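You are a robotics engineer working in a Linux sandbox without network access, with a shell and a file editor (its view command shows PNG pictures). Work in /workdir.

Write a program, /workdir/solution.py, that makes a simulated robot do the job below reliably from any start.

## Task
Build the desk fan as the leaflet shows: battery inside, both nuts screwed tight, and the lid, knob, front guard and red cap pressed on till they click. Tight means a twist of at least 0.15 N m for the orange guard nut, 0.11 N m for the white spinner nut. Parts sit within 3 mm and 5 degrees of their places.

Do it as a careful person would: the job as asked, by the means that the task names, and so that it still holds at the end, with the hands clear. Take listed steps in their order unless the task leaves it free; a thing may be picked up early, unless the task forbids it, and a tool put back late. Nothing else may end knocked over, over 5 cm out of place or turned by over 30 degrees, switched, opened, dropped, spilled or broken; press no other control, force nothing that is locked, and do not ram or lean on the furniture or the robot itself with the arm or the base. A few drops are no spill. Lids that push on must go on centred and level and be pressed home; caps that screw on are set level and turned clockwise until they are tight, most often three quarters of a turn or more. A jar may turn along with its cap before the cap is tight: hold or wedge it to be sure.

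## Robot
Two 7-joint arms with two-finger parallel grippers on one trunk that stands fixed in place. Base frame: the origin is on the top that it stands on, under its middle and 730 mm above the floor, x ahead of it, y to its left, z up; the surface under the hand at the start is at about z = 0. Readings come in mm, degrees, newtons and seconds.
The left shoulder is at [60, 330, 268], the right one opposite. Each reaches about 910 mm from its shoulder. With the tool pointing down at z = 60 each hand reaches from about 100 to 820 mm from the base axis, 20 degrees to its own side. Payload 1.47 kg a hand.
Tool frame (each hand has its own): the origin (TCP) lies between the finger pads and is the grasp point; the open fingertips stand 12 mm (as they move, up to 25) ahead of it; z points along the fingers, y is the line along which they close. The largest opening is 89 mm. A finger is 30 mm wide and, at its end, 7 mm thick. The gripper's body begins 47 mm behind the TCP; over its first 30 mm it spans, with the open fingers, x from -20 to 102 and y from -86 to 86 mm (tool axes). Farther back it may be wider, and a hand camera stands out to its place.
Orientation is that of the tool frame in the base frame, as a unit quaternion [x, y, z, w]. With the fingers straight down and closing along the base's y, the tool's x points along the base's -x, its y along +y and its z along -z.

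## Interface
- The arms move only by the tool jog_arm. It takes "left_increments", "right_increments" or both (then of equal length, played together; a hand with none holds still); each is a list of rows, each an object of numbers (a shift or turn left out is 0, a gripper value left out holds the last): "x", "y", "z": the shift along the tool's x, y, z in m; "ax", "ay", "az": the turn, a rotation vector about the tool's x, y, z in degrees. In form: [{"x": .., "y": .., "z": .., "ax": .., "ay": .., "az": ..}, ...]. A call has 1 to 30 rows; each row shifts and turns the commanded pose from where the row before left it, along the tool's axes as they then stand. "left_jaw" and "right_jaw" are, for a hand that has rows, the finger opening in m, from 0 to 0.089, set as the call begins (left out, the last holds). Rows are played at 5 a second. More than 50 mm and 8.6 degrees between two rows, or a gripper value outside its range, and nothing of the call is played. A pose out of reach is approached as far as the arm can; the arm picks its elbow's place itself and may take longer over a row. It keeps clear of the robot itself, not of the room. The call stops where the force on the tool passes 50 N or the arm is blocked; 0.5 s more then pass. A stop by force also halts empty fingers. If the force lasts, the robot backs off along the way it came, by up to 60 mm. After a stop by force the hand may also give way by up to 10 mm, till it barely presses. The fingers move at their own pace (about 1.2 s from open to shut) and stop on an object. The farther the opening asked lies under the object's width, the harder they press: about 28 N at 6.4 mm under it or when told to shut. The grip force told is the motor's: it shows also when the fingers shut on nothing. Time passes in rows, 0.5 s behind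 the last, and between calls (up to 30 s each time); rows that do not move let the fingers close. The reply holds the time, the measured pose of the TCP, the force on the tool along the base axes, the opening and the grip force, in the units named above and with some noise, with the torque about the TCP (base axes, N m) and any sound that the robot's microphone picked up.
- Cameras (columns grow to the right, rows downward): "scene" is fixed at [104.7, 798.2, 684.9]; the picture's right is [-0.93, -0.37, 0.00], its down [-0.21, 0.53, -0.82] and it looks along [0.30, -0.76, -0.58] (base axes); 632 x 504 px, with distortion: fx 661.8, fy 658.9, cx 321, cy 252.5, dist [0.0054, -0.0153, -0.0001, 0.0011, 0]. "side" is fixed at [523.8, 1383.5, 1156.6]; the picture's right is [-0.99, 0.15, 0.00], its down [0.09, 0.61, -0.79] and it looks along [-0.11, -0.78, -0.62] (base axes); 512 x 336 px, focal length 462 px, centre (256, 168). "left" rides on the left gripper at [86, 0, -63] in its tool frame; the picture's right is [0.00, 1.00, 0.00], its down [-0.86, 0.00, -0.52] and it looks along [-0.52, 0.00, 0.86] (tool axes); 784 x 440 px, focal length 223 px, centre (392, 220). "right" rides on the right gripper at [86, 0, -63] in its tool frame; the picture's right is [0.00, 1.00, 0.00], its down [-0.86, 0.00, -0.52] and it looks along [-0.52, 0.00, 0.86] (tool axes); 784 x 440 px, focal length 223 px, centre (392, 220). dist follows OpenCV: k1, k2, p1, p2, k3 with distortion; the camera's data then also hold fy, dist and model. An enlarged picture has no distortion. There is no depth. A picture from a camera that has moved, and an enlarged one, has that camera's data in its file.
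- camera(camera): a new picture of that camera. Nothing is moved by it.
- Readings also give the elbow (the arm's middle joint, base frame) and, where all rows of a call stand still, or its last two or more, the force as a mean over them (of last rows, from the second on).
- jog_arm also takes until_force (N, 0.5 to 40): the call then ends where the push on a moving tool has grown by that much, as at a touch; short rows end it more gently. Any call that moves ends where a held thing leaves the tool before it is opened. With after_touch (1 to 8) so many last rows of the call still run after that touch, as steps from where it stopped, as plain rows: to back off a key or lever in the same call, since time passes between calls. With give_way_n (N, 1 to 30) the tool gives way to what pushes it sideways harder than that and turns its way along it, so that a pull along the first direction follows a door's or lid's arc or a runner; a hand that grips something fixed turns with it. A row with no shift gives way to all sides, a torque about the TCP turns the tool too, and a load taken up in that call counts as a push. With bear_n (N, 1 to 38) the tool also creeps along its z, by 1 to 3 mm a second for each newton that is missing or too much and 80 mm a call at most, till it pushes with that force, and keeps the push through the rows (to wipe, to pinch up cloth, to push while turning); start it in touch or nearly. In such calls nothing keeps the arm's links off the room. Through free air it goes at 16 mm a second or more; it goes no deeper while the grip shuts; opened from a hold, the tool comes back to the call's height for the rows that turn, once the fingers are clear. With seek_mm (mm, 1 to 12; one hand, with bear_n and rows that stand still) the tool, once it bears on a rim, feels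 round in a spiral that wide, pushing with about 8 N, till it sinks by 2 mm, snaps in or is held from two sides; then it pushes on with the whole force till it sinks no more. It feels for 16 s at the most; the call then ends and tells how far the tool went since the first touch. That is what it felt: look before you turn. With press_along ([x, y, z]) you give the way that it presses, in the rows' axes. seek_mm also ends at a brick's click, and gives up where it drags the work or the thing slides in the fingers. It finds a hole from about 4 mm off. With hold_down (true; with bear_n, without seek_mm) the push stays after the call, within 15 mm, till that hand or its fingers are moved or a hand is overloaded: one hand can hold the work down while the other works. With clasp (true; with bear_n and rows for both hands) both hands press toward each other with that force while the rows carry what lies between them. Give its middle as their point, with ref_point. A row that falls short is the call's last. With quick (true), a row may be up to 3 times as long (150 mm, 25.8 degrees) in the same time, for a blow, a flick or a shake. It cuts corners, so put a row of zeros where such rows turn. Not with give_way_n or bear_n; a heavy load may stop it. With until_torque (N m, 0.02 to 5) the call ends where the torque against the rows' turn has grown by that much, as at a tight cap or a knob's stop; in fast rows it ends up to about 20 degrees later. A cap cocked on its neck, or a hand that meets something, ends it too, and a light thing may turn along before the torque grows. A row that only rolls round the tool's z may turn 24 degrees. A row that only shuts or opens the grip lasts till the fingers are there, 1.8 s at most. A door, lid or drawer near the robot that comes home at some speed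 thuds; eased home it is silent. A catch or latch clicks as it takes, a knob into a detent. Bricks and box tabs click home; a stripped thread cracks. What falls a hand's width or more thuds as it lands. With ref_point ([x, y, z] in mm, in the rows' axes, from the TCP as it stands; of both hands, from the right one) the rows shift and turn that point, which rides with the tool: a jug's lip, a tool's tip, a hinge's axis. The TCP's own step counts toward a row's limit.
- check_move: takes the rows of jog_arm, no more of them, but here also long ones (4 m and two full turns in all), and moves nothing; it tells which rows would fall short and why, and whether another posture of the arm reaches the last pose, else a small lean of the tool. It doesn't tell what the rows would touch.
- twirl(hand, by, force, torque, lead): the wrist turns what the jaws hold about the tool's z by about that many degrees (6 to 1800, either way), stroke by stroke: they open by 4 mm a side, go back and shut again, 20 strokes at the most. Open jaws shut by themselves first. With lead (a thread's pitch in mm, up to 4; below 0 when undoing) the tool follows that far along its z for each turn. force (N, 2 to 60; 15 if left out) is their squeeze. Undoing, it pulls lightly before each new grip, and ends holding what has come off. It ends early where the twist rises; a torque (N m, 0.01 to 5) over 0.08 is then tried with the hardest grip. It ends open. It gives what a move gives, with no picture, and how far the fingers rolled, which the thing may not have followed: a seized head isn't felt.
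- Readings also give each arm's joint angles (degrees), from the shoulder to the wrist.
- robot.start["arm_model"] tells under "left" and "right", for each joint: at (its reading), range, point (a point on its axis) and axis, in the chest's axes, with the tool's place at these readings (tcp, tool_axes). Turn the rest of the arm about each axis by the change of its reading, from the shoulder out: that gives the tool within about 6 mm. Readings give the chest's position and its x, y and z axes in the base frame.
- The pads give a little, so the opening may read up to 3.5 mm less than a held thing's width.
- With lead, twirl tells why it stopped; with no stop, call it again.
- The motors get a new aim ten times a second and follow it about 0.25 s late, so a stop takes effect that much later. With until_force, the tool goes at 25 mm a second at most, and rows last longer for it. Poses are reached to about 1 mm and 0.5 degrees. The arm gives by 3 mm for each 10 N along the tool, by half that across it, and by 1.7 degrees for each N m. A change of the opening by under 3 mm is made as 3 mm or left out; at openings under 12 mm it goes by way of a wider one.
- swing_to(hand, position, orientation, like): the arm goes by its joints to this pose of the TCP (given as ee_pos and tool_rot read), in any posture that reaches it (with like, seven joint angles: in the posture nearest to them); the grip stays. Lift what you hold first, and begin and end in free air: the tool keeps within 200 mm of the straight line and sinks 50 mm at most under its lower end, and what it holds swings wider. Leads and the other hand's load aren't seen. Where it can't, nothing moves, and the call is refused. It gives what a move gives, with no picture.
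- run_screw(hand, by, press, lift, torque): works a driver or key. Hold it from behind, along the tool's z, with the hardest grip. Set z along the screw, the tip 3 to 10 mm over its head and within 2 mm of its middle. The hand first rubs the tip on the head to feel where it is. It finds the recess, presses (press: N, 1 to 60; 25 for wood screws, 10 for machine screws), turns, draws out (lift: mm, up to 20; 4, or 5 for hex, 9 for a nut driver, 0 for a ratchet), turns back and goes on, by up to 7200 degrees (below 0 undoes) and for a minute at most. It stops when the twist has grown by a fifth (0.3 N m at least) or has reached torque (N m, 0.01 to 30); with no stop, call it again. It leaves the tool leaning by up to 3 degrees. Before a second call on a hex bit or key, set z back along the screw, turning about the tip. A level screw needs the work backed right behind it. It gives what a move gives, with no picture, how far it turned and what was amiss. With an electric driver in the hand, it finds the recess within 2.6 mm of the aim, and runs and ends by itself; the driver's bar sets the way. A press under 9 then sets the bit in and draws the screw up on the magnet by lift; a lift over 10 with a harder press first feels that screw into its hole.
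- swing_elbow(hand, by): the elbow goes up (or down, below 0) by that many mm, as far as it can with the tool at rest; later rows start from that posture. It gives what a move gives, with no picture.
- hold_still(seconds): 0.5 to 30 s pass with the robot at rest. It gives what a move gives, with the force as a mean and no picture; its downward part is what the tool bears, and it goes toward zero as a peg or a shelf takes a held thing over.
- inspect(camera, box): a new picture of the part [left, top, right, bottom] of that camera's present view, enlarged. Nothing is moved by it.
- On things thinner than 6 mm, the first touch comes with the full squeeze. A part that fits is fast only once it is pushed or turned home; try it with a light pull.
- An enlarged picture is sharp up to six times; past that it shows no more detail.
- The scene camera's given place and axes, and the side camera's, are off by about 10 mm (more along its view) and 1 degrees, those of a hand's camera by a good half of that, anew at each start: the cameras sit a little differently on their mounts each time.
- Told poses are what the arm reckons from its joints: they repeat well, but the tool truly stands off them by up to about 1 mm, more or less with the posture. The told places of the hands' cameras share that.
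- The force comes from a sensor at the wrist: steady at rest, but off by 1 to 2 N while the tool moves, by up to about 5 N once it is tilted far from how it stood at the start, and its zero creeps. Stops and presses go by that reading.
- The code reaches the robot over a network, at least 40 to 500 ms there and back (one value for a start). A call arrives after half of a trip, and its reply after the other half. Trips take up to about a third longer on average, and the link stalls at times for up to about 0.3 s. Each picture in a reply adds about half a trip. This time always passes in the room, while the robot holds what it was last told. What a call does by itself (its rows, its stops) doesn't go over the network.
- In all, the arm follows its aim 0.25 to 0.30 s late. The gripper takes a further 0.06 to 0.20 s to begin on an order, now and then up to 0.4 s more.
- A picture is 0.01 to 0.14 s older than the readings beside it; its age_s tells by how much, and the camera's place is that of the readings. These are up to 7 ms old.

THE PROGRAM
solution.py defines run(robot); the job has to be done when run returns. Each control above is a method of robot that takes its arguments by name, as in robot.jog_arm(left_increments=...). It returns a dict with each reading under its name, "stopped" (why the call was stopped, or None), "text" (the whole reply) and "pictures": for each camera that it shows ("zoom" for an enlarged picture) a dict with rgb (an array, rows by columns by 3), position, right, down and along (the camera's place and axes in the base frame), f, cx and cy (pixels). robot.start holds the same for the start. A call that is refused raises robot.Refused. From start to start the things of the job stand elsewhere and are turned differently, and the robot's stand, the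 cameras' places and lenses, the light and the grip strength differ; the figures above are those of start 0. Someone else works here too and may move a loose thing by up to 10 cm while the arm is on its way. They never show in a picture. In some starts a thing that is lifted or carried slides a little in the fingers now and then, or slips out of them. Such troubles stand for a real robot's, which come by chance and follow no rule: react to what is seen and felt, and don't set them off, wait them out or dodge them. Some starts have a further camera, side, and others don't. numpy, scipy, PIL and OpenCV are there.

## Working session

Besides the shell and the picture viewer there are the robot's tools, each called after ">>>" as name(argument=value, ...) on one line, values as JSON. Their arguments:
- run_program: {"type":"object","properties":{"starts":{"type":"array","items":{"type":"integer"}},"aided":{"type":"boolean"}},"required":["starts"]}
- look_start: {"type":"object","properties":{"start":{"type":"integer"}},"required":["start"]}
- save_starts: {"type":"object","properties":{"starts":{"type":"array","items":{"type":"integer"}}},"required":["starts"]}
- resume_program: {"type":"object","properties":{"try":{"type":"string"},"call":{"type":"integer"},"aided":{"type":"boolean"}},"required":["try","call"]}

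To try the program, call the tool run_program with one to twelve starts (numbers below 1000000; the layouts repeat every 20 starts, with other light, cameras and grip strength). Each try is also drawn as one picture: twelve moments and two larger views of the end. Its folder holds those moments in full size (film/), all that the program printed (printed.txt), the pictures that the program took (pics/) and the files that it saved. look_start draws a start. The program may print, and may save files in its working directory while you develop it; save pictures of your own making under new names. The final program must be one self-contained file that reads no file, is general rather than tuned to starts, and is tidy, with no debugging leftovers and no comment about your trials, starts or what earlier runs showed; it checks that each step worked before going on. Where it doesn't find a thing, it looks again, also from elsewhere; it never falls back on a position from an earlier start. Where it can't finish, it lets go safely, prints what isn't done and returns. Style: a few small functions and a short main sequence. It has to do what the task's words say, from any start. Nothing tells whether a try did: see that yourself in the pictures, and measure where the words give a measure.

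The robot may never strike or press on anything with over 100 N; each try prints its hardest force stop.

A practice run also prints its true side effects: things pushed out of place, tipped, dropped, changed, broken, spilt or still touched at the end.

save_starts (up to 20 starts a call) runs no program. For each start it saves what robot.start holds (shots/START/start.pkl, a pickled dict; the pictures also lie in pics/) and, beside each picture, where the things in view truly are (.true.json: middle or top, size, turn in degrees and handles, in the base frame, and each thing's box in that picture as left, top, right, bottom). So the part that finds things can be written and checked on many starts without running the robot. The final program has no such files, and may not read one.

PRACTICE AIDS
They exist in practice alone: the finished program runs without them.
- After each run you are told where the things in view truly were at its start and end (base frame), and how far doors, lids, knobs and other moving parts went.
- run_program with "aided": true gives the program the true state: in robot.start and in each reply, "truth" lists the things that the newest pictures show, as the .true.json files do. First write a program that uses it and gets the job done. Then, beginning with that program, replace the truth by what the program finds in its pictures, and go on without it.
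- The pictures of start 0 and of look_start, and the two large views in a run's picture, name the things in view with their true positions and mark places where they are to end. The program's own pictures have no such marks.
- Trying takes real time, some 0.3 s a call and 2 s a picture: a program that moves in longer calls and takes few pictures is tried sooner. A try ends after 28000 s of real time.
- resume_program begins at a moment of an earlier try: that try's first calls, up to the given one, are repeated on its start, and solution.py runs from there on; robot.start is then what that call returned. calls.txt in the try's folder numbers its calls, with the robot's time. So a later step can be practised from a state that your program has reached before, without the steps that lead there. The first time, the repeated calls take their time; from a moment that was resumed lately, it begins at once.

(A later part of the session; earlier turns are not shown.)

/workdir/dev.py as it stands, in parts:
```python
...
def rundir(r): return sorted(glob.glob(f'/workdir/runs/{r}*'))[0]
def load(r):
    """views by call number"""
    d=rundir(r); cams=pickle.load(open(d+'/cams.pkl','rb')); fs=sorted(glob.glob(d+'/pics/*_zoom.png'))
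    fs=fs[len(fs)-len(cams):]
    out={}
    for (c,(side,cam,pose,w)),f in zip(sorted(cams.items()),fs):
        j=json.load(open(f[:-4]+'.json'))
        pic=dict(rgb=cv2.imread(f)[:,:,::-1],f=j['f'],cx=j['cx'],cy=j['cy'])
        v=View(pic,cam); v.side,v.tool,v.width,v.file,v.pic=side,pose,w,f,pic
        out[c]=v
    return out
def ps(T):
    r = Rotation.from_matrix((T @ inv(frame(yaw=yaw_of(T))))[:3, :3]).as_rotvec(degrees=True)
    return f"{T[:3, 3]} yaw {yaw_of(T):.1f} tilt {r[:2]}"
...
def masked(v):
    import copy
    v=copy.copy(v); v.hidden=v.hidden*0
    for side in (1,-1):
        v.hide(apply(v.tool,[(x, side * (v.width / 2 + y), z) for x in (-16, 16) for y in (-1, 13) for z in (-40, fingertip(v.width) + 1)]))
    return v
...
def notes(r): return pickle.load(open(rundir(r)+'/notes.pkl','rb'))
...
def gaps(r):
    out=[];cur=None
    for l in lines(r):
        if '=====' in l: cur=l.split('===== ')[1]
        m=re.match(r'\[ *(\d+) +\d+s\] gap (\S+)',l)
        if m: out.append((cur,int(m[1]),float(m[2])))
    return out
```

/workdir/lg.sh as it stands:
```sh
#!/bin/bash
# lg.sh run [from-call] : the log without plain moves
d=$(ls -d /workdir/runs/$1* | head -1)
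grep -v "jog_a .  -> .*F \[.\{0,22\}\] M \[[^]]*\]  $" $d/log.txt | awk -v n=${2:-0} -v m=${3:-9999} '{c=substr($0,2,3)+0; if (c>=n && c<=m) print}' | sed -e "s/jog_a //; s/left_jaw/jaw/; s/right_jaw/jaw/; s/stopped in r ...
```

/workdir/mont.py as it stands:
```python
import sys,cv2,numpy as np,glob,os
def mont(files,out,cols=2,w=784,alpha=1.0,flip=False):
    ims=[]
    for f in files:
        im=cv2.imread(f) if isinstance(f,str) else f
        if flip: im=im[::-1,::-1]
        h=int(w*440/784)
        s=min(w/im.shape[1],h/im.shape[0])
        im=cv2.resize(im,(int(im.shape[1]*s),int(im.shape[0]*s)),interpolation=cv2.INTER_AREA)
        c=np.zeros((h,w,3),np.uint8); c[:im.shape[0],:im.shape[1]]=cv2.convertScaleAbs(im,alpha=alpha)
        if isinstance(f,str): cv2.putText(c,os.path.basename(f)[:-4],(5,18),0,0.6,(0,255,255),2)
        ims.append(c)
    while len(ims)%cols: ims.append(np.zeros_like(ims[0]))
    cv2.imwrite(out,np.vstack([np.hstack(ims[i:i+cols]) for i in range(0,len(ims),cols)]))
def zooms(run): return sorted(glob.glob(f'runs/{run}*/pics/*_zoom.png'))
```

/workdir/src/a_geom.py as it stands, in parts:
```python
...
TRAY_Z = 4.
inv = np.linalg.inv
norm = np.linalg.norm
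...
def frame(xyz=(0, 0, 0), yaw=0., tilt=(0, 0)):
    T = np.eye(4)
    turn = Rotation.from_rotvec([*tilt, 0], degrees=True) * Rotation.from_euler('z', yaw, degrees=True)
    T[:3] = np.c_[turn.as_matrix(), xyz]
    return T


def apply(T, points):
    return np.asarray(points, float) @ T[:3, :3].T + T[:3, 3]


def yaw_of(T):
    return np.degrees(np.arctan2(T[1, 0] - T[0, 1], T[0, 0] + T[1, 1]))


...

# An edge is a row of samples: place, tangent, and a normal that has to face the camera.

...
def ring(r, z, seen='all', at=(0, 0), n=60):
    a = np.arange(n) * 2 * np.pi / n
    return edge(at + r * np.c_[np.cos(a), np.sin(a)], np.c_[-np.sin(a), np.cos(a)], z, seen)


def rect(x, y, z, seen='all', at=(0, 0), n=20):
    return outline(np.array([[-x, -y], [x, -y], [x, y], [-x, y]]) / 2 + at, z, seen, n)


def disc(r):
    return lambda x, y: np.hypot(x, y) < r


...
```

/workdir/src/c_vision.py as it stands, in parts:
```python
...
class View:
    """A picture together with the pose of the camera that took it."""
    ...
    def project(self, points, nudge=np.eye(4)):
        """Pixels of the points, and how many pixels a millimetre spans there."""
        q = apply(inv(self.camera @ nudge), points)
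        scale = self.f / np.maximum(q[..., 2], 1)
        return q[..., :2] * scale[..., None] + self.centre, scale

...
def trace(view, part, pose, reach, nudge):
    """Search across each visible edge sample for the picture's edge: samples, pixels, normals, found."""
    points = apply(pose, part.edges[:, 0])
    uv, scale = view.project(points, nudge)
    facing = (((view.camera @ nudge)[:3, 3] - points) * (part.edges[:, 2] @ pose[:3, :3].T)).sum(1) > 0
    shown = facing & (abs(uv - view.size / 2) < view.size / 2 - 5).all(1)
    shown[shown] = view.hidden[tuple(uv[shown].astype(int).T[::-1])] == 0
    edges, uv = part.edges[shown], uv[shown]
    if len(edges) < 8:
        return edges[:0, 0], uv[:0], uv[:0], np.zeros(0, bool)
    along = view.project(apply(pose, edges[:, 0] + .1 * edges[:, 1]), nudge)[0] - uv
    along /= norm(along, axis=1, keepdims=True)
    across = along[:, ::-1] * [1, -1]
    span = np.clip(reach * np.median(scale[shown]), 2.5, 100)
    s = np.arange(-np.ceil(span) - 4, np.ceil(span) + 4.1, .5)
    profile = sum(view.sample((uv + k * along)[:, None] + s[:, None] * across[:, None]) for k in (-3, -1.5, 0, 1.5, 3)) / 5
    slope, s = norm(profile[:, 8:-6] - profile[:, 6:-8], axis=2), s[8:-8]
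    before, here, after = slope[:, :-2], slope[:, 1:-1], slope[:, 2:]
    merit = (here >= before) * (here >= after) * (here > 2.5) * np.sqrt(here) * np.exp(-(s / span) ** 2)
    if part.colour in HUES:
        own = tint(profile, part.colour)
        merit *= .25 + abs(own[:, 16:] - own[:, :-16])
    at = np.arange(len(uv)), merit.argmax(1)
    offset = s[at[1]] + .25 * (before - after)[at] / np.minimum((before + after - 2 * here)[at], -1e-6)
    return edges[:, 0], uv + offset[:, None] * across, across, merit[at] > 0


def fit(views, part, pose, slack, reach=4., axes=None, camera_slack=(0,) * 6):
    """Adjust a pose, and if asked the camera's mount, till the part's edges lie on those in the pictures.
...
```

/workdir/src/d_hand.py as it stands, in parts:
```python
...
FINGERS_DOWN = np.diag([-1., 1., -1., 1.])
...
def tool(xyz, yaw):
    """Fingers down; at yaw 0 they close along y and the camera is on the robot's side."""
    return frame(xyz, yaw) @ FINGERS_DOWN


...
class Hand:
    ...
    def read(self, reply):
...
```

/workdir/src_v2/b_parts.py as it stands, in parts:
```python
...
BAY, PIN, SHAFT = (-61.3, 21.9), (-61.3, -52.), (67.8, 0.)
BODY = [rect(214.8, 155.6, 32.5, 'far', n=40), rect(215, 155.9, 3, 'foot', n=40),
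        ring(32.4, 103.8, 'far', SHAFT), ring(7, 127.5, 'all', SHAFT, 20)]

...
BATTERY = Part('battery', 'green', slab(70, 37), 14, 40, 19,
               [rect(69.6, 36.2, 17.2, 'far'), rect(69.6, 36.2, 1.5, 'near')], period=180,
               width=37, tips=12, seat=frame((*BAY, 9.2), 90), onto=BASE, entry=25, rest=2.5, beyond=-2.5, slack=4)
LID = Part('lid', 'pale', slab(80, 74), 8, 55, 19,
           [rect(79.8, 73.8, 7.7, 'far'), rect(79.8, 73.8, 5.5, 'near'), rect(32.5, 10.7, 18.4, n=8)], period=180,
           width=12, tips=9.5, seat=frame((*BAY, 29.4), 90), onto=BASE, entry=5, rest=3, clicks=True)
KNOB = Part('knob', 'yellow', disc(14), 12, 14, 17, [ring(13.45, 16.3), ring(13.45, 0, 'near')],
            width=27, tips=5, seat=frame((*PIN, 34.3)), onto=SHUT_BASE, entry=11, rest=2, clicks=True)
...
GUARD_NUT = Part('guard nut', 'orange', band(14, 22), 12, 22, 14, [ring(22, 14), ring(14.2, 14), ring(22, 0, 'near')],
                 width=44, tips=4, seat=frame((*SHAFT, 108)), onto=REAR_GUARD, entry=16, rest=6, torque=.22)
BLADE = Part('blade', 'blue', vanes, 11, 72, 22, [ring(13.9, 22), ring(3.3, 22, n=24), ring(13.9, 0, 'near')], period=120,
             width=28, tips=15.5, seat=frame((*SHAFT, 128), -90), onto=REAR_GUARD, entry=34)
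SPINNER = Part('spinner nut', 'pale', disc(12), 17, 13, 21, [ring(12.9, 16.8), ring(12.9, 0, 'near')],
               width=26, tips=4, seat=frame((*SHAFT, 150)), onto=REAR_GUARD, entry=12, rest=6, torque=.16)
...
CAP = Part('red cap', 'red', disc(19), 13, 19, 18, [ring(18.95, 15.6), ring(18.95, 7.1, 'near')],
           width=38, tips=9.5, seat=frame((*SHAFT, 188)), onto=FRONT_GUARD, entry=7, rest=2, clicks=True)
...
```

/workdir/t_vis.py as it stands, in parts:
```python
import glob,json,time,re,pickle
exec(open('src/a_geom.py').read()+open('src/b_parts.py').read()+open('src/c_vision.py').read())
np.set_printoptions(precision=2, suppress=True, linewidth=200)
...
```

View /tmp/m.png

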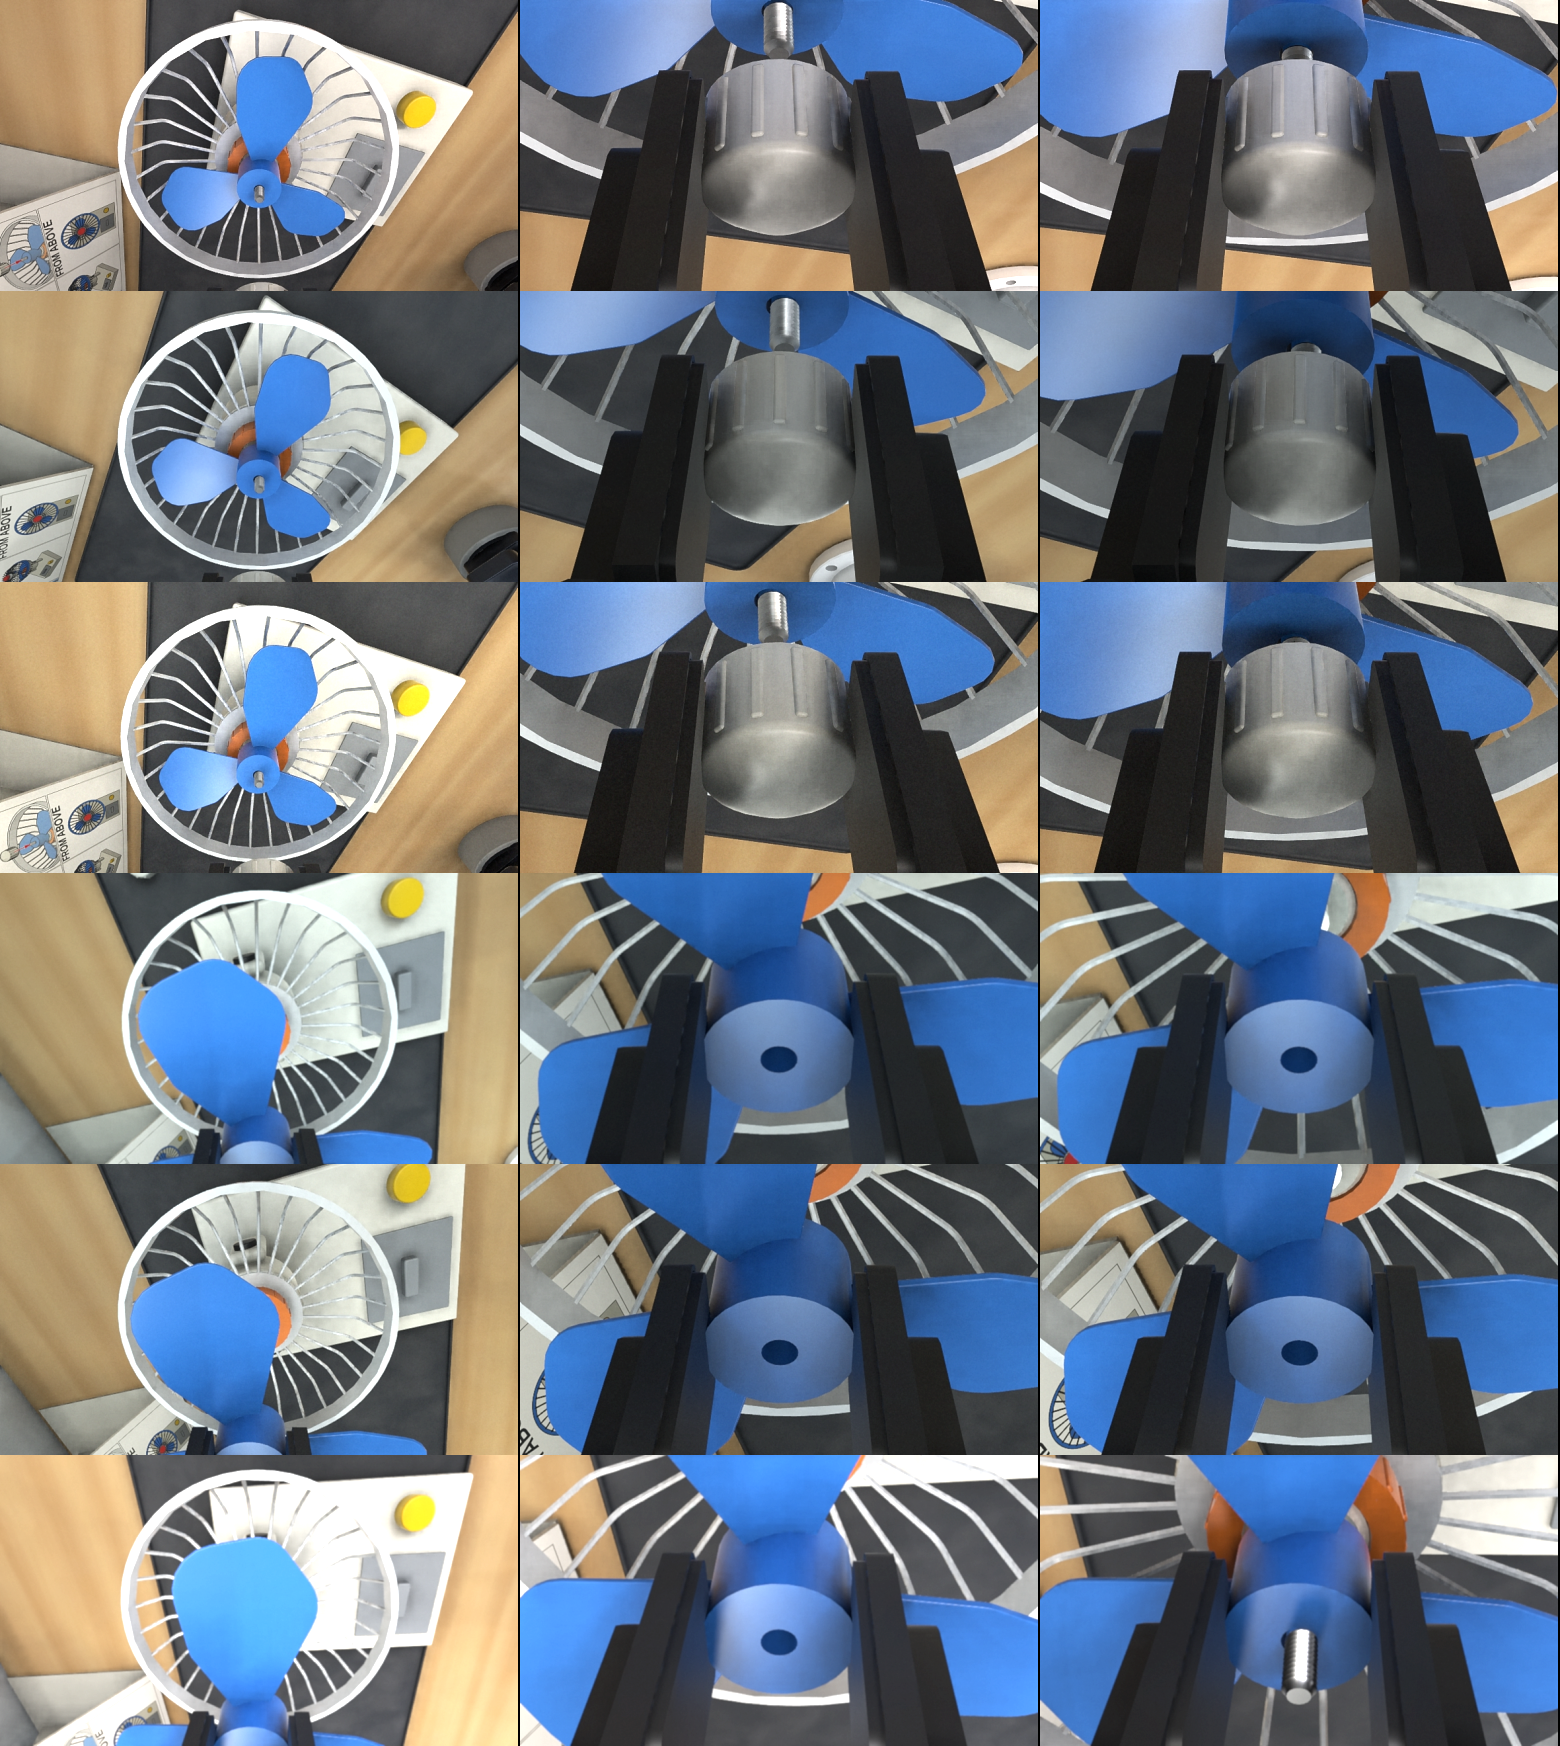

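```bash
cd /workdir && cat > t4.py <<'EOF'
exec(open('dev.py').read())
ims=[]
for s in (21,23,24,31,22,20):
    r=f'022_start{s}'; V=load(r)
    c=[n['call'] for n in notes(r) if n['part']=='guard nut'][-1]
    print(s,c,yaw_of(V[c].tool@FINGERS_DOWN))
    ims.append(np.ascontiguousarray(V[c].pic['rgb'][:,:,::-1]))
mont(ims,'/tmp/m.png',cols=2,w=700,alpha=1.1)
EOF
python3 t4.py; ./lg.sh 022_start23 250 280 220 | grep -E "fit|gap|seat|bear|until"
```

```text
21 271 148.2399872977569
23 250 -82.59138315612046
24 255 -165.18466660601277
31 248 121.74361694898292
22 249 144.23075085246398
20 250 137.5734226069856
[250 707s] fit guard nut [404.74 -6.59 112.36] yaw 74.9 tilt [0. 0.] q *0.97 0.90 0.90 moved [-0.02 0.4 0. ] T [405.0, -7.0, 119.0] -9.0 0
[250 707s] seat [-0.41 0.74 0.36] 0.0
[255 724s] fit blade [298.14 162.46 4. ] yaw -0.2 tilt [0. 0.] q *0.79 0.80 0.80 moved [-0.83 0.49 0. ] T [293.0, 153.0, 15.0] -120.0 0
[261 738s] l {until_force: 4.5} -> [297.8, 161.9, 44.7] y164.5 t0.2 j7 40 w 42.2 0.1 F [-0.4, -0.4, 1.3] M [0.05, -0.06, 0.0] 
[262 738s] fit blade [298.24 162.16 4. ] yaw -0.1 tilt [0. 0.] q *0.87 0.87 0.87 moved [ 0.1 -0.29 0. ] T [293.0, 153.0, 15.0] -120.0 0
[265 744s] fit blade [298.31 161.77 34.6 ] yaw -1.1 tilt [0.01 0. ] q *0.83 0.83 0.83 0.83 moved [-0.02 -0.09 -0. ] T [293.0, 152.0, 45.0] -120.0 0
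[268 751s] fit blade [406.62 -7.55 230.2 ] yaw -90.4 tilt [ 0.09 -0.23] q *0.84 0.84 0.84 0.84 moved [-0.01 0. -0. ] T [398.0, -1.0, 242.0] 151.0 0
[269 751s] fit rear guard [404.18 -8.03 109.2 ] yaw -0.1 tilt [0. 0.] q *0.58 moved [-0.97 -0.7 0. ] T [405.0, -8.0, 129.0] -90.0 0
[271 755s] fit blade [403.42 -7.69 177.8 ] yaw -90.4 tilt [-0.26 0.22] q *0.84 0.84 0.84 0.84 moved [ 0.01 -0. 0. ] T [395.0, -1.0, 189.0] 151.0 0
[273 761s] l {until_force: 4.5} -> [404.5, -7.3, 193.1] y76.1 t0.3 j7 -70 w 27.0 26.7 F [-0.9, 0.5, 1.2] M [0.01, -0.07, 0.01] row 7: TOUCH 
[274 761s] fit blade [404.69 -7.49 153.3 ] yaw -89.9 tilt [ 0.18 -0.16] q *0.84 0.85 0.84 0.84 moved [ 0.01 -0. 0. ] T [396.0, -2.0, 165.0] 151.0 1
[274 761s] gap 21.299744215555023
[275 771s] l {bear_n: 10, seek_mm: 4} -> [401.7, -6.3, 170.2] y76.5 t1.1 j7 -70 w 25.8 25.0 F [-0.7, -0.1, 1.8] M [0.01, -0.04, 0.0] row 3: it sank and bears again, or is held from two sides [the left tool went since the
[276 771s] fit blade [402.48 -6.46 131.94] yaw -89.6 tilt [ 0.25 -0.98] q 0.27 *0.77 0.76 0.75 moved [ 0.02 -0.01 1.54] T [394.0, 1.0, 143.0] 146.0 0
[276 771s] gap -0.06552144828231121
[280 779s] fit blade [402.13 -5.78 131.94] yaw -89.7 tilt [0. 0.] q *0.82 0.83 0.80 moved [-0.44 0.72 0. ] T [395.0, 1.0, 143.0] 146.0 0
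[280 779s] seat [-2.05 2.25 -0.06] 0.0
```

View /tmp/m.png

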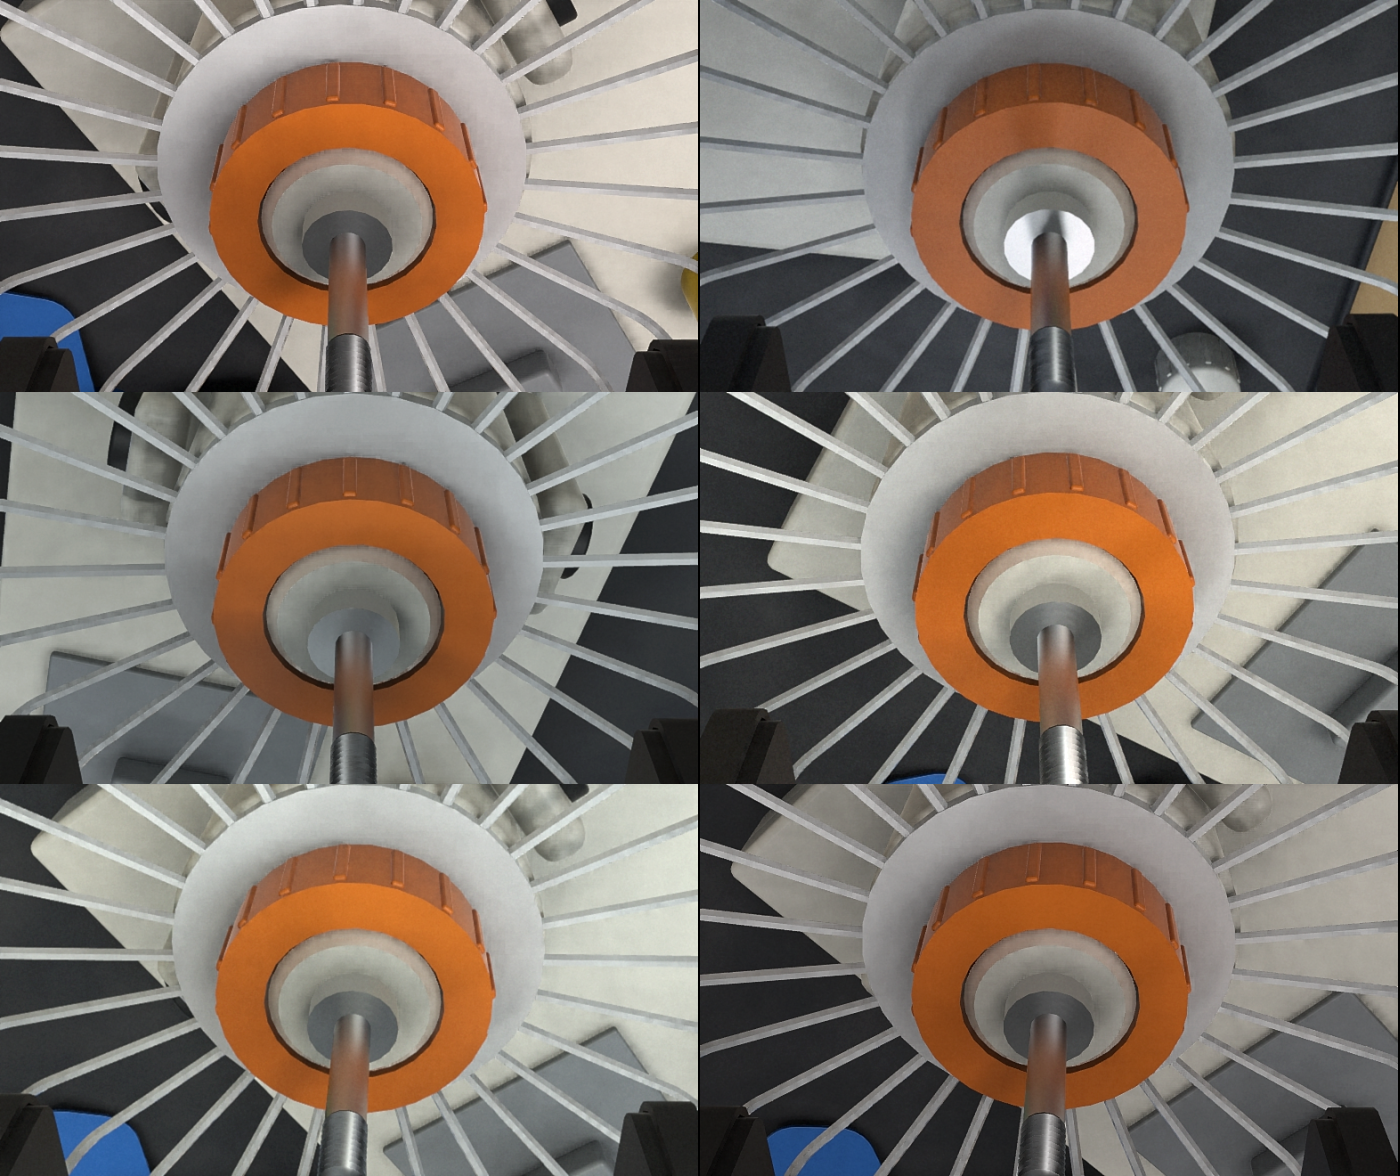

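```bash
cd /workdir && cat > refit.py <<'EOF'
exec(open('dev.py').read())
import copy
RUNS=[f'022_start{s}' for s in range(20,32)]
DATA={r:(load(r),notes(r)) for r in RUNS}
def groups(name,cond):
    out=[]
    for r,(V,N) in DATA.items():
        g=[n for n in N if n['part']==name and n['truth'] and cond(n) and max(f[1] for f in n['fits'])>.7]
        by={}
        for n in g: by.setdefault(tuple(n['truth'][0]),[]).append(n)
        for k,ns in by.items():
            if len(ns)>=2: out.append((r,[masked(V[n['call']]) for n in ns[:4]],ns[0]['pose'],ns[0]['truth']))
    return out
def refit(part,make,p0,gs,z=TRAY_Z):
    p=np.array(p0,float); part=copy.copy(part)
    poses=[frame([*g[2][:2,3],z],yaw_of(g[2])) for g in gs]
    for it in range(3):
        part.edges=np.concatenate(make(*p))
        res=[fit(g[1],part,T,(6,6,0,0,0,6),3) for g,T in zip(gs,poses)]; poses=[r[0] for r in res]
        tr=[]
        for i,(g,T) in enumerate(zip(gs,poses)):
            for v in g[1]:
                pts,target,across,found=trace(v,part,T,1.5,np.eye(4))
                idx=np.array([np.argmin(norm(part.edges[:,0]-q,axis=1)) for q in pts],int)
                if len(idx): tr.append((i,v,idx[found],target[found],across[found]))
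        def miss(x):
            E=np.concatenate(make(*x[:len(p)]))[:,0]; o=[]
            for i,v,idx,t,a in tr:
                d=x[len(p)+3*i:][:3]; uv,sc=v.project(apply(poses[i]@frame([d[0],d[1],0],d[2]*bool(part.period)),E[idx])); o.append(((uv-t)*a).sum(1)/sc)
            return np.concatenate(o+[(x[:len(p)]-p0)*.3,x[len(p):]*.01])
        s=least_squares(miss,np.r_[p,np.zeros(3*len(gs))],loss='cauchy',f_scale=.3,max_nfev=12); p=s.x[:len(p)]
    print(part.name,len(gs),'from',p0,'to',p,'med',np.median(abs(s.fun)).round(2),'q',np.mean([r[1] for r in res]).round(2),'vs truth',np.mean([T[:2,3]-g[3][0][:2] for T,g in zip(poses,gs)],0))
    return p
if __name__=='__main__':
  low=lambda h: lambda n: n['truth'][0][2]<h
  refit(BATTERY,lambda L,W,z,L2,W2,z2:[rect(L,W,z,'far'),rect(L2,W2,z2,'near')],[69.6,36.2,17.2,69.6,36.2,1.5],groups('battery',low(16)))
  refit(LID,lambda L,W,z,z2,l,w,z3:[rect(L,W,z,'far'),rect(L,W,z2,'near'),rect(l,w,z3,n=8)],[79.8,73.8,7.7,5.5,32.5,10.7,18.4],groups('lid',low(16)))
  refit(KNOB,lambda r,z,r2,z2:[ring(r,z),ring(r2,z2,'near')],[13.45,16.3,13.45,0],groups('knob',low(16)))
  refit(SPINNER,lambda r,z,r2,z2:[ring(r,z),ring(r2,z2,'near')],[12.9,16.8,12.9,0],groups('spinner nut',low(17)))
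  refit(GUARD_NUT,lambda r,z,ri,r2,z2:[ring(r,z),ring(ri,z),ring(r2,z2,'near')],[22,14,14.2,22,0],groups('guard nut',low(13)))
  refit(BLADE,lambda r,z,ri,z2:[ring(r,z),ring(ri,z,n=24),ring(r,z2,'near')],[13.9,22,3.3,0],groups('blade',low(17)))
  refit(CAP,lambda r,z,r2,z2:[ring(r,z),ring(r2,z2,'near')],[18.95,15.6,18.95,7.1],groups('red cap',low(16)))
EOF
time python3 refit.py
```

```text
bash:  4853 Killed                     python3 refit.py

real	0m23.520s
user	0m13.471s
sys	0m6.925s
```

```bash
cd /workdir && python3 - <<'EOF'
s=open('dev.py').read()
old=s[s.index('def load(r)'):s.index('def ps(T)')]
new='''class load:
    """views by call number, read on demand"""
    def __init__(s,r):
        d=rundir(r); cams=pickle.load(open(d+'/cams.pkl','rb')); fs=sorted(glob.glob(d+'/pics/*_zoom.png'),key=lambda f:int(os.path.basename(f).split('_')[0]))
        fs=fs[len(fs)-len(cams):]
        s.d={c:(v,f) for (c,v),f in zip(sorted(cams.items()),fs)}
    def keys(s): return list(s.d)
    def __getitem__(s,c):
        (side,cam,pose,w),f=s.d[c]
        j=json.load(open(f[:-4]+'.json'))
        pic=dict(rgb=cv2.imread(f)[:,:,::-1],f=j['f'],cx=j['cx'],cy=j['cy'])
        v=View(pic,cam); v.side,v.tool,v.width,v.file,v.pic=side,pose,w,f,pic
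        return v
'''
open('dev.py','w').write(s.replace(old,new))
EOF
free -g | head -2; time python3 refit.py
```

```text
               total        used        free      shared  buff/cache   available
Mem:               3           0           3           0           0           3
battery 12 from [69.6, 36.2, 17.2, 69.6, 36.2, 1.5] to [69.8  36.66 15.88 70.15 36.92  2.43] med 0.13 q 0.89 vs truth [-0.3  -0.04]
lid 8 from [79.8, 73.8, 7.7, 5.5, 32.5, 10.7, 18.4] to [79.1  73.69  7.38  5.95 33.58 11.36 17.49] med 0.14 q 0.97 vs truth [-0.35 -0.21]
knob 7 from [13.45, 16.3, 13.45, 0] to [13.45 15.46 13.55 -0.7 ] med 0.15 q 0.91 vs truth [-0.2  -0.46]
spinner nut 6 from [12.9, 16.8, 12.9, 0] to [12.87 16.57 13.1  -0.05] med 0.13 q 0.92 vs truth [-0.38  0.02]
guard nut 6 from [22, 14, 14.2, 22, 0] to [21.98 13.7  14.22 22.06 -0.13] med 0.1 q 0.92 vs truth [-0.3   0.09]
blade 7 from [13.9, 22, 3.3, 0] to [14.07 21.33  3.29 -0.53] med 0.1 q 0.76 vs truth [5.76 9.59]
red cap 3 from [18.95, 15.6, 18.95, 7.1] to [18.89 14.78 19.1   6.4 ] med 0.14 q 0.87 vs truth [-0.17  0.17]
real	0m20.962s
user	0m28.325s
sys	0m0.252s
```

```bash
cd /workdir && cat > t5.py <<'EOF'
exec(open('dev.py').read())
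import sys
for r in sys.argv[1:]:
    V=load(r); G={c for n,c,g in gaps(r)}
    for n in notes(r):
        if len(n['fits'])==4:
            k=[i for i,f in enumerate(n['fits']) if np.allclose(f[0],n['pose'])]
            tool_=V.d[n['call']][0][2]
            if (not k or k[0]>0) and n['call'] not in G:
                d=inv(tool_)@n['pose']@inv(inv(tool_)@n['guess'])
                print(r[-2:],n['call'],n['part'],'H',k,[round(float(f[1]),2) for f in n['fits']],'dxyz',((inv(tool_)@n['pose'])-(inv(tool_)@n['guess']))[:3,3].round(1),'rot',Rotation.from_matrix(d[:3,:3]).as_rotvec(degrees=True).round(1),'z',round(tool_[2,3]),'T',n['truth'])
EOF
python3 t5.py 022_start{20..31}; ./lg.sh 022_start20 255 282 200 | grep -E "fit|left the|gap|SETB"; ./lg.sh 022_start20 352 372 200 | grep -E "fit|left the|gap|SETB"; ./lg.sh 022_start21 190 202 200 | grep -E "fit|left the|gap|SETB";./lg.sh 022_start24 172 184 200 | grep -E "fit|left the|gap|SETB"
```

```text
20 190 rear guard H [2] [0.36, 0.38, 0.92, 0.96] dxyz [-1.9  0.3  0.6] rot [-0.  0. -0.] z 89 T ([416.0, 233.0, 54.0], -89.0, 0)
20 193 rear guard H [3] [0.69, 0.78, 0.8, 0.96] dxyz [0.2 0.4 0.2] rot [-0.6 -0.1 -0. ] z 269 T ([401.0, -50.0, 233.0], -89.0, 1)
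20 430 front guard H [1] [0.74, 0.75, 0.88, 0.89] dxyz [-0.   0.2  0.2] rot [0. 0. 0.] z 106 T ([418.0, -336.0, 63.0], -99.0, 0)
21 215 rear guard H [2] [0.29, 0.37, 0.76, 0.63] dxyz [-3.1  0.   2.5] rot [-0. -0. -0.] z 89 T ([413.0, 183.0, 53.0], -88.0, 1)
21 218 rear guard H [3] [0.75, 0.75, 0.74, 0.94] dxyz [ 0.7  0.8 -1. ] rot [-0.9 -0.1  0. ] z 270 T ([400.0, -104.0, 234.0], -88.0, 1)
22 115 lid H [1] [0.7, 0.91, 0.91, 0.91] dxyz [-0.   0.3  0.4] rot [ 0.  0. -0.] z 85 T ([271.0, -30.0, 60.0], -90.0, 0)
22 189 rear guard H [2] [0.32, 0.38, 0.95, 0.96] dxyz [-2.8  0.4  0.6] rot [ 0. -0.  0.] z 90 T ([412.0, 231.0, 54.0], -88.0, 0)
22 192 rear guard H [1] [0.52, 0.8, 0.84, 0.95] dxyz [0.  0.2 1.1] rot [-0.  0.  0.] z 268 T ([400.0, -51.0, 232.0], -88.0, 0)
22 195 rear guard H [3] [0.73, 0.73, 0.81, 0.96] dxyz [ 0.   0.3 -0.2] rot [-0.6  0.  -0. ] z 198 T ([400.0, -51.0, 161.0], -88.0, 1)
22 377 front guard H [] [0.38, 0.37, 0.4, 0.5] dxyz [0. 0. 0.] rot [-0. -0. -0.] z 242 T ([404.0, -50.0, 199.0], -92.0, 10)
23 82 battery H [2] [0.54, 0.61, 0.98, 0.98] dxyz [ 1.  -0.4 -2.2] rot [-0.   0.  -0.7] z 269 T ([276.0, 12.0, 246.0], -89.0, 0)
23 198 rear guard H [1] [0.45, 0.88, 0.93, 0.95] dxyz [0.  0.3 1. ] rot [0. 0. 0.] z 270 T ([405.0, -8.0, 234.0], -90.0, 0)
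24 194 rear guard H [3] [0.4, 0.57, 0.66, 0.95] dxyz [-0.2  1.6  1. ] rot [-1.1  0.1 -0. ] z 90 T ([363.0, 276.0, 52.0], -87.0, 1)
24 197 rear guard H [1] [0.49, 0.83, 0.88, 0.96] dxyz [-0.   0.3  1. ] rot [ 0. -0. -0.] z 270 T ([350.0, -2.0, 232.0], -86.0, 1)
24 200 rear guard H [2] [0.78, 0.8, 0.83, 0.96] dxyz [-0.3 -0.2  0.3] rot [-0. -0.  0.] z 198 T ([350.0, -2.0, 160.0], -86.0, 1)
25 88 battery H [1] [0.32, 0.96, 0.94, 1.0] dxyz [0.  0.4 1.5] rot [-0.  -0.   0.8] z 86 T ([223.0, -47.0, 56.0], -91.0, 4)
28 85 battery H [1] [0.55, 0.98, 0.98, 0.98] dxyz [ 0.   0.6 -1.4] rot [-0.  -0.   0.5] z 270 T ([222.0, -79.0, 247.0], -91.0, 0)
28 88 battery H [2] [0.79, 0.73, 0.98, 1.0] dxyz [ 1.2 -0.3 -0.6] rot [-0.  -0.  -0.3] z 85 T ([222.0, -80.0, 63.0], -90.0, 0)
28 98 battery H [2] [0.46, 0.5, 1.0, 1.0] dxyz [ 4.1  0.1 -2.9] rot [-0.  -0.   0.5] z 270 T ([221.0, -83.0, 247.0], -90.0, 0)
28 128 lid H [1] [0.63, 0.85, 0.84, 0.92] dxyz [ 0.  -1.1 -2. ] rot [-0.  -0.   0.1] z 86 T ([223.0, -78.0, 61.0], -90.0, 0)
29 112 battery H [2] [0.58, 0.58, 0.94, 1.0] dxyz [ 4.  -0.7 -2.8] rot [ 0.   0.  -0.3] z 270 T ([223.0, 19.0, 243.0], -90.0, 3)
30 99 battery H [2] [0.5, 0.51, 0.98, 1.0] dxyz [ 3.1 -0.5 -2.1] rot [ 0.  -0.  -1.1] z 270 T ([222.0, 17.0, 247.0], -89.0, 0)
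31 78 battery H [1] [0.77, 0.96, 0.92, 1.0] dxyz [-0.   0.1 -0.4] rot [-0.   0.   0.4] z 70 T ([433.0, 36.0, 42.0], 0.0, 0)
31 196 rear guard H [2] [0.28, 0.32, 0.95, 0.62] dxyz [-2.2 -0.6  0.7] rot [ 0.  0. -0.] z 89 T ([417.0, 184.0, 54.0], -91.0, 0)
31 199 rear guard H [1] [0.58, 0.84, 0.82, 0.97] dxyz [0.  0.  0.8] rot [-0. -0.  0.] z 269 T ([399.0, -99.0, 233.0], -92.0, 1)
31 202 rear guard H [2] [0.78, 0.81, 0.82, 0.96] dxyz [0.1 0.1 0.1] rot [-0. -0. -0.] z 197 T ([402.0, -100.0, 161.0], -91.0, 0)
31 387 front guard H [1] [0.76, 0.88, 0.91, 0.91] dxyz [0.  0.  0.4] rot [-0. -0. -0.] z 104 T ([417.0, -382.0, 61.0], -87.0, 0)
[255 560s] fit blade [296.68 120.07 4. ] yaw -0.1 tilt [0. 0.] q *0.81 0.81 0.82 moved [1.49 0.74 0. ] T [290.0, 111.0, 15.0] -120.0 0
[262 570s] fit blade [296.88 120.21 4. ] yaw 0.8 tilt [0. 0.] q *0.86 0.86 0.86 moved [0.2 0.14 0. ] T [290.0, 111.0, 15.0] -120.0 0
[265 575s] fit blade [297.49 120.15 33.8 ] yaw 1.9 tilt [ 0.01 -0.01] q *0.84 0.84 0.83 0.83 moved [0. 0.04 0. ] T [290.0, 110.0, 45.0] -120.0 0
[266 577s] l -> [296.8, 118.5, 269.7] y165.1 t0.3 j7 43 w 19.2 0.1 F [0.0, -0.5, 1.2] M [0.06, 0.0, 0.01] row 7: the held thing left the tool [heard: thud]
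[266 577s] SETBACK row 7: the held thing left the tool; the commanded pose is now the measured one
[268 580s] fit blade [297.73 118.71 228.8 ] yaw 1.6 tilt [-0.04 -0.35] q 0.10 0.24 0.38 moved [0. 0. 0.] T [277.0, 109.0, 15.0] -114.0 0
[271 586s] fit blade [282.51 118.47 4. ] yaw 7.9 tilt [0. 0.] q *0.91 0.91 0.91 moved [1.02 1.81 0. ] T [277.0, 109.0, 15.0] -114.0 0
[274 594s] fit blade [283.63 119.07 4. ] yaw 7.8 tilt [0. 0.] q *0.83 0.83 0.83 moved [1.12 0.59 0. ] T [277.0, 109.0, 15.0] -114.0 0
[280 603s] fit blade [283.49 119. 4. ] yaw 7.9 tilt [0. 0.] q *0.86 0.86 0.86 moved [-0.14 -0.06 0. ] T [277.0, 109.0, 15.0] -114.0 0
[353 891s] fit front guard [ 415.41 -331.98 4. ] yaw 0.0 tilt [0. 0.] q *0.93 0.93 0.93 moved [ 0.13 -0.07 0. ] T [416.0, -332.0, 33.0] -90.0 0
[356 896s] fit front guard [ 415.01 -332.1 34.5 ] yaw 0.0 tilt [ 0. -0.] q *0.89 0.90 0.89 0.90 moved [ 0. -0.32 0. ] T [416.0, -332.0, 63.0] -90.0 0
[357 898s] r -> [415.0, -332.5, 270.0] y-179.9 t0.3 j7 -2 w 34.8 0.0 F [0.2, 0.8, 0.6] M [-0.13, 0.03, 0.01] row 6: the held thing left the tool [heard: thud]
[357 898s] SETBACK row 6: the held thing left the tool; the commanded pose is now the measured one
[359 901s] fit front guard [ 415.2 -332.64 198.6 ] yaw -0.1 tilt [-0.11 -0.23] q 0.16 0.17 0.25 moved [0. 0. 0.] T [418.0, -337.0, 33.0] -91.0 0
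[362 907s] fit front guard [ 417.12 -337.26 4. ] yaw 0.0 tilt [0. 0.] q *0.96 0.95 0.97 moved [-0.33 -0.84 0. ] T [418.0, -337.0, 33.0] -91.0 0
[365 915s] fit front guard [ 417. -336.58 4. ] yaw 0.1 tilt [0. 0.] q *0.95 0.95 0.95 moved [-0.12 0.68 0. ] T [418.0, -337.0, 33.0] -91.0 0
[370 922s] fit front guard [ 417.06 -336.47 4. ] yaw 0.1 tilt [0. 0.] q *0.89 0.90 0.89 moved [0.06 0.12 0. ] T [418.0, -337.0, 33.0] -91.0 0
[192 306s] fit rear guard [414.91 179.68 4. ] yaw -0.1 tilt [0. 0.] q *0.94 0.94 0.94 moved [ 0.26 -0.07 0. ] T [415.0, 180.0, 24.0] -90.0 0
[194 310s] l -> [436.8, 261.0, 89.7] y164.9 t0.3 j7 -3 w 0.0 20.4 F [0.2, 0.0, 0.4] M [-0.01, 0.03, -0.01] row 5: the held thing left the tool 
[194 310s] SETBACK row 5: the held thing left the tool; the commanded pose is now the measured one
[198 316s] fit rear guard [414.91 180.18 34.4 ] yaw -0.1 tilt [ 0. -0.] q 0.21 0.28 0.28 moved [0. 0. 0.] T [415.0, 183.0, 24.0] -92.0 0
[202 324s] fit rear guard [414.22 182.73 4. ] yaw 0.0 tilt [0. 0.] q *0.99 1.00 1.00 moved [0.91 1.55 0. ] T [415.0, 183.0, 24.0] -92.0 0
[175 274s] fit rear guard [366.94 279.71 4. ] yaw -0.1 tilt [0. 0.] q *0.91 0.95 0.95 moved [0.03 0.16 0. ] T [367.0, 280.0, 24.0] -90.0 0
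[177 278s] l -> [324.9, 206.3, 89.7] y150.5 t0.1 j7 13 w 0.0 20.6 F [0.1, -0.1, -0.1] M [0.01, 0.01, 0.01] row 5: the held thing left the tool 
[177 278s] SETBACK row 5: the held thing left the tool; the commanded pose is now the measured one
[181 284s] fit rear guard [367.04 279.81 33.8 ] yaw -0.1 tilt [-0. 0.] q 0.16 0.17 0.21 moved [0. 0. 0.] T [364.0, 277.0, 24.0] -87.0 0
```

```bash
cd /workdir && python3 - <<'EOF'
import json,glob
for t in json.load(open(glob.glob('shots/0/pics/*side*.true.json')[0]))if 0 else (lambda j: j if isinstance(j,list) else j[[k for k in j if isinstance(j[k],list)][0]])(json.load(open(sorted(glob.glob('shots/0/**/*side*.true.json',recursive=True))[0]))):
    print({k:v for k,v in t.items() if k in('name','size','centre')})
p='src/a_geom.py'; s=open(p).read()
old=s[s.index('# An edge is a row'):s.index('def disc')]
new='''# An edge is a row of samples: place, tangent, a normal that has to face the camera, and the radius of its rounding.
# It shows from 'all' sides, or as an outline on the 'far' side of a top, on the 'near' side of an underside or at a 'foot'.

def edge(xy, along, z, seen, rounding):
    along, up = np.c_[along, np.zeros(len(xy))], np.tile([0., 0., 1.], (len(xy), 1))
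    out = np.cross(along, up)
    normal = {'all': up, 'far': -out, 'near': out, 'foot': out - .15 * up}[seen]
    place = np.c_[xy, z * up[:, 2]] - rounding * (out + (up if seen == 'far' else -up))
    return np.stack([place, along, normal, np.full_like(up, rounding)], 1)


def ring(r, z, seen='all', rounding=0., at=(0, 0), n=60):
    a = np.arange(n) * 2 * np.pi / n
    return edge(at + r * np.c_[np.cos(a), np.sin(a)], np.c_[-np.sin(a), np.cos(a)], z, seen, rounding)


def rect(x, y, z, seen='all', rounding=0., at=(0, 0), n=20):
    corners = np.array([[-x, -y], [x, -y], [x, y], [-x, y]]) / 2 + at
    runs = np.roll(corners, -1, 0) - corners
    xy = (corners[:, None] + np.linspace(.12, .88, n)[:, None] * runs[:, None]).reshape(-1, 2)
    return edge(xy, np.repeat(runs / norm(runs, axis=1, keepdims=True), n, 0), z, seen, rounding)


'''
open(p,'w').write(s.replace(old,new))
p='src/b_parts.py'; s=open(p).read()
s=s.replace("'far', SHAFT)","'far', at=SHAFT)").replace("'all', SHAFT, 20)","at=SHAFT, n=20)").replace("', BAY)","', at=BAY)")
open(p,'w').write(s)
p='src/c_vision.py'; s=open(p).read()
old=s[s.index("    points = apply(pose, part.edges[:, 0])"):s.index("    along /= norm")]
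new='''    points, tangents, normals, rounding = part.edges.transpose(1, 0, 2)
    to_camera = (inv(pose) @ view.camera @ nudge)[:3, 3] - points
    bulge = np.cross(tangents, to_camera)
    points = points + rounding * bulge / norm(bulge, axis=1, keepdims=True)
    uv, scale = view.project(apply(pose, points), nudge)
    shown = ((to_camera * normals).sum(1) > 0) & (abs(uv - view.size / 2) < view.size / 2 - 5).all(1)
    shown[shown] = view.hidden[tuple(uv[shown].astype(int).T[::-1])] == 0
    points, uv = points[shown], uv[shown]
    if len(points) < 8:
        return points[:0], uv[:0], uv[:0], np.zeros(0, bool)
    along = view.project(apply(pose, points + .1 * tangents[shown]), nudge)[0] - uv
'''
s=s.replace(old,new).replace("return edges[:, 0], uv + offset","return points, uv + offset")
open(p,'w').write(s)

s=open('refit.py').read()
s=s.replace("idx=np.array([np.argmin(norm(part.edges[:,0]-q,axis=1)) for q in pts],int)","P=sil(part.edges,T,v); idx=np.array([np.argmin(norm(P-q,axis=1)) for q in pts],int)")
s=s.replace("E=np.concatenate(make(*x[:len(p)]))[:,0]; o=[]","E=np.concatenate(make(*x[:len(p)])); o=[]").replace("d[2]*bool(part.period)),E[idx]))","d[2]*bool(part.period)),sil(E[idx],poses[i],v)))")
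s=s.replace("def refit(","def sil(E,T,v):\n    b=np.cross(E[:,1],(inv(T)@v.camera)[:3,3]-E[:,0]); return E[:,0]+E[:,3]*b/norm(b,axis=1,keepdims=True)\ndef refit(")
s=s[:s.index("  refit(BATTERY")]+'''  refit(BATTERY,lambda L,W,z,z2,r:[rect(L,W,z,'far',r),rect(L,W,z2,'near',r)],[70,37,19,0,3],groups('battery',low(16)))
  refit(LID,lambda L,W,z,z2,r,l,w,z3,r3:[rect(L,W,z,'far',r),rect(L,W,z2,'near',r),rect(l,w,z3,'far',r3,n=8)],[80,74,8,5,.5,34,12,19,1],groups('lid',low(16)))
  refit(KNOB,lambda r,z,k,r2,z2:[ring(r,z,'far',k),ring(r2,z2,'near')],[13.5,17,1.5,13.5,0],groups('knob',low(16)))
  refit(SPINNER,lambda r,z,k,r2,z2:[ring(r,z,'far',k),ring(r2,z2,'near')],[12.9,17.5,1,12.9,0],groups('spinner nut',low(17)))
  refit(CAP,lambda r,z,k,r2,z2:[ring(r,z,'far',k),ring(r2,z2,'near')],[19,17,2,19,7.1],groups('red cap',low(16)))
'''
open('refit.py','w').write(s)
EOF
python3 refit.py
```

```text
{'name': 'desk fan base', 'centre': [334.0, -50.0, 85.0], 'size': [156.0, 215.0, 162.0]}
{'name': 'green battery pack', 'centre': [439.0, 85.0, 14.0], 'size': [70.0, 37.0, 19.0]}
{'name': 'white rear guard', 'centre': [418.0, 232.0, 24.0], 'size': [173.0, 173.0, 40.0]}
{'name': 'blue fan blade', 'centre': [290.0, 111.0, 15.0], 'size': [120.0, 131.0, 22.0]}
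{'name': 'grey battery lid', 'centre': [274.0, -202.0, 14.0], 'size': [80.0, 74.0, 19.0]}
{'name': 'yellow speed knob', 'centre': [264.0, -290.0, 13.0], 'size': [27.0, 27.0, 17.0]}
{'name': 'orange guard nut', 'centre': [374.0, -185.0, 11.0], 'size': [44.0, 44.0, 14.0]}
{'name': 'white spinner nut', 'centre': [449.0, -185.0, 15.0], 'size': [26.0, 26.0, 21.0]}
{'name': 'blue rimmed front guard', 'centre': [416.0, -332.0, 33.0], 'size': [180.0, 180.0, 57.0]}
{'name': 'red centre cap', 'centre': [264.0, -360.0, 13.0], 'size': [38.0, 38.0, 18.0]}
{'name': 'black parts tray', 'centre': [364.0, -50.0, 4.0], 'size': [760.0, 300.0, 8.0]}
{'name': 'fan leaflet', 'centre': [632.0, 278.0, 133.0], 'size': [420.0, 193.0, 265.0]}
battery 12 from [70, 37, 19, 0, 3] to [70.46 37.24 18.42 -0.93  4.63] med 0.11 q 0.89 vs truth [-0.29 -0.04]
lid 8 from [80, 74, 8, 5, 0.5, 34, 12, 19, 1] to [79.01 73.91  8.07  4.2   1.4  33.38 11.78 18.47  1.84] med 0.11 q 0.97 vs truth [-0.32 -0.42]
knob 7 from [13.5, 17, 1.5, 13.5, 0] to [13.55 16.96  2.68 13.58 -0.79] med 0.12 q 0.91 vs truth [-0.27 -0.59]
spinner nut 6 from [12.9, 17.5, 1, 12.9, 0] to [13.08 17.99  2.76 13.12 -0.  ] med 0.09 q 0.92 vs truth [-0.35 -0.01]
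red cap 3 from [19, 17, 2, 19, 7.1] to [19.03 15.93  2.13 19.12  6.41] med 0.07 q 0.88 vs truth [-0.21  0.17]
```

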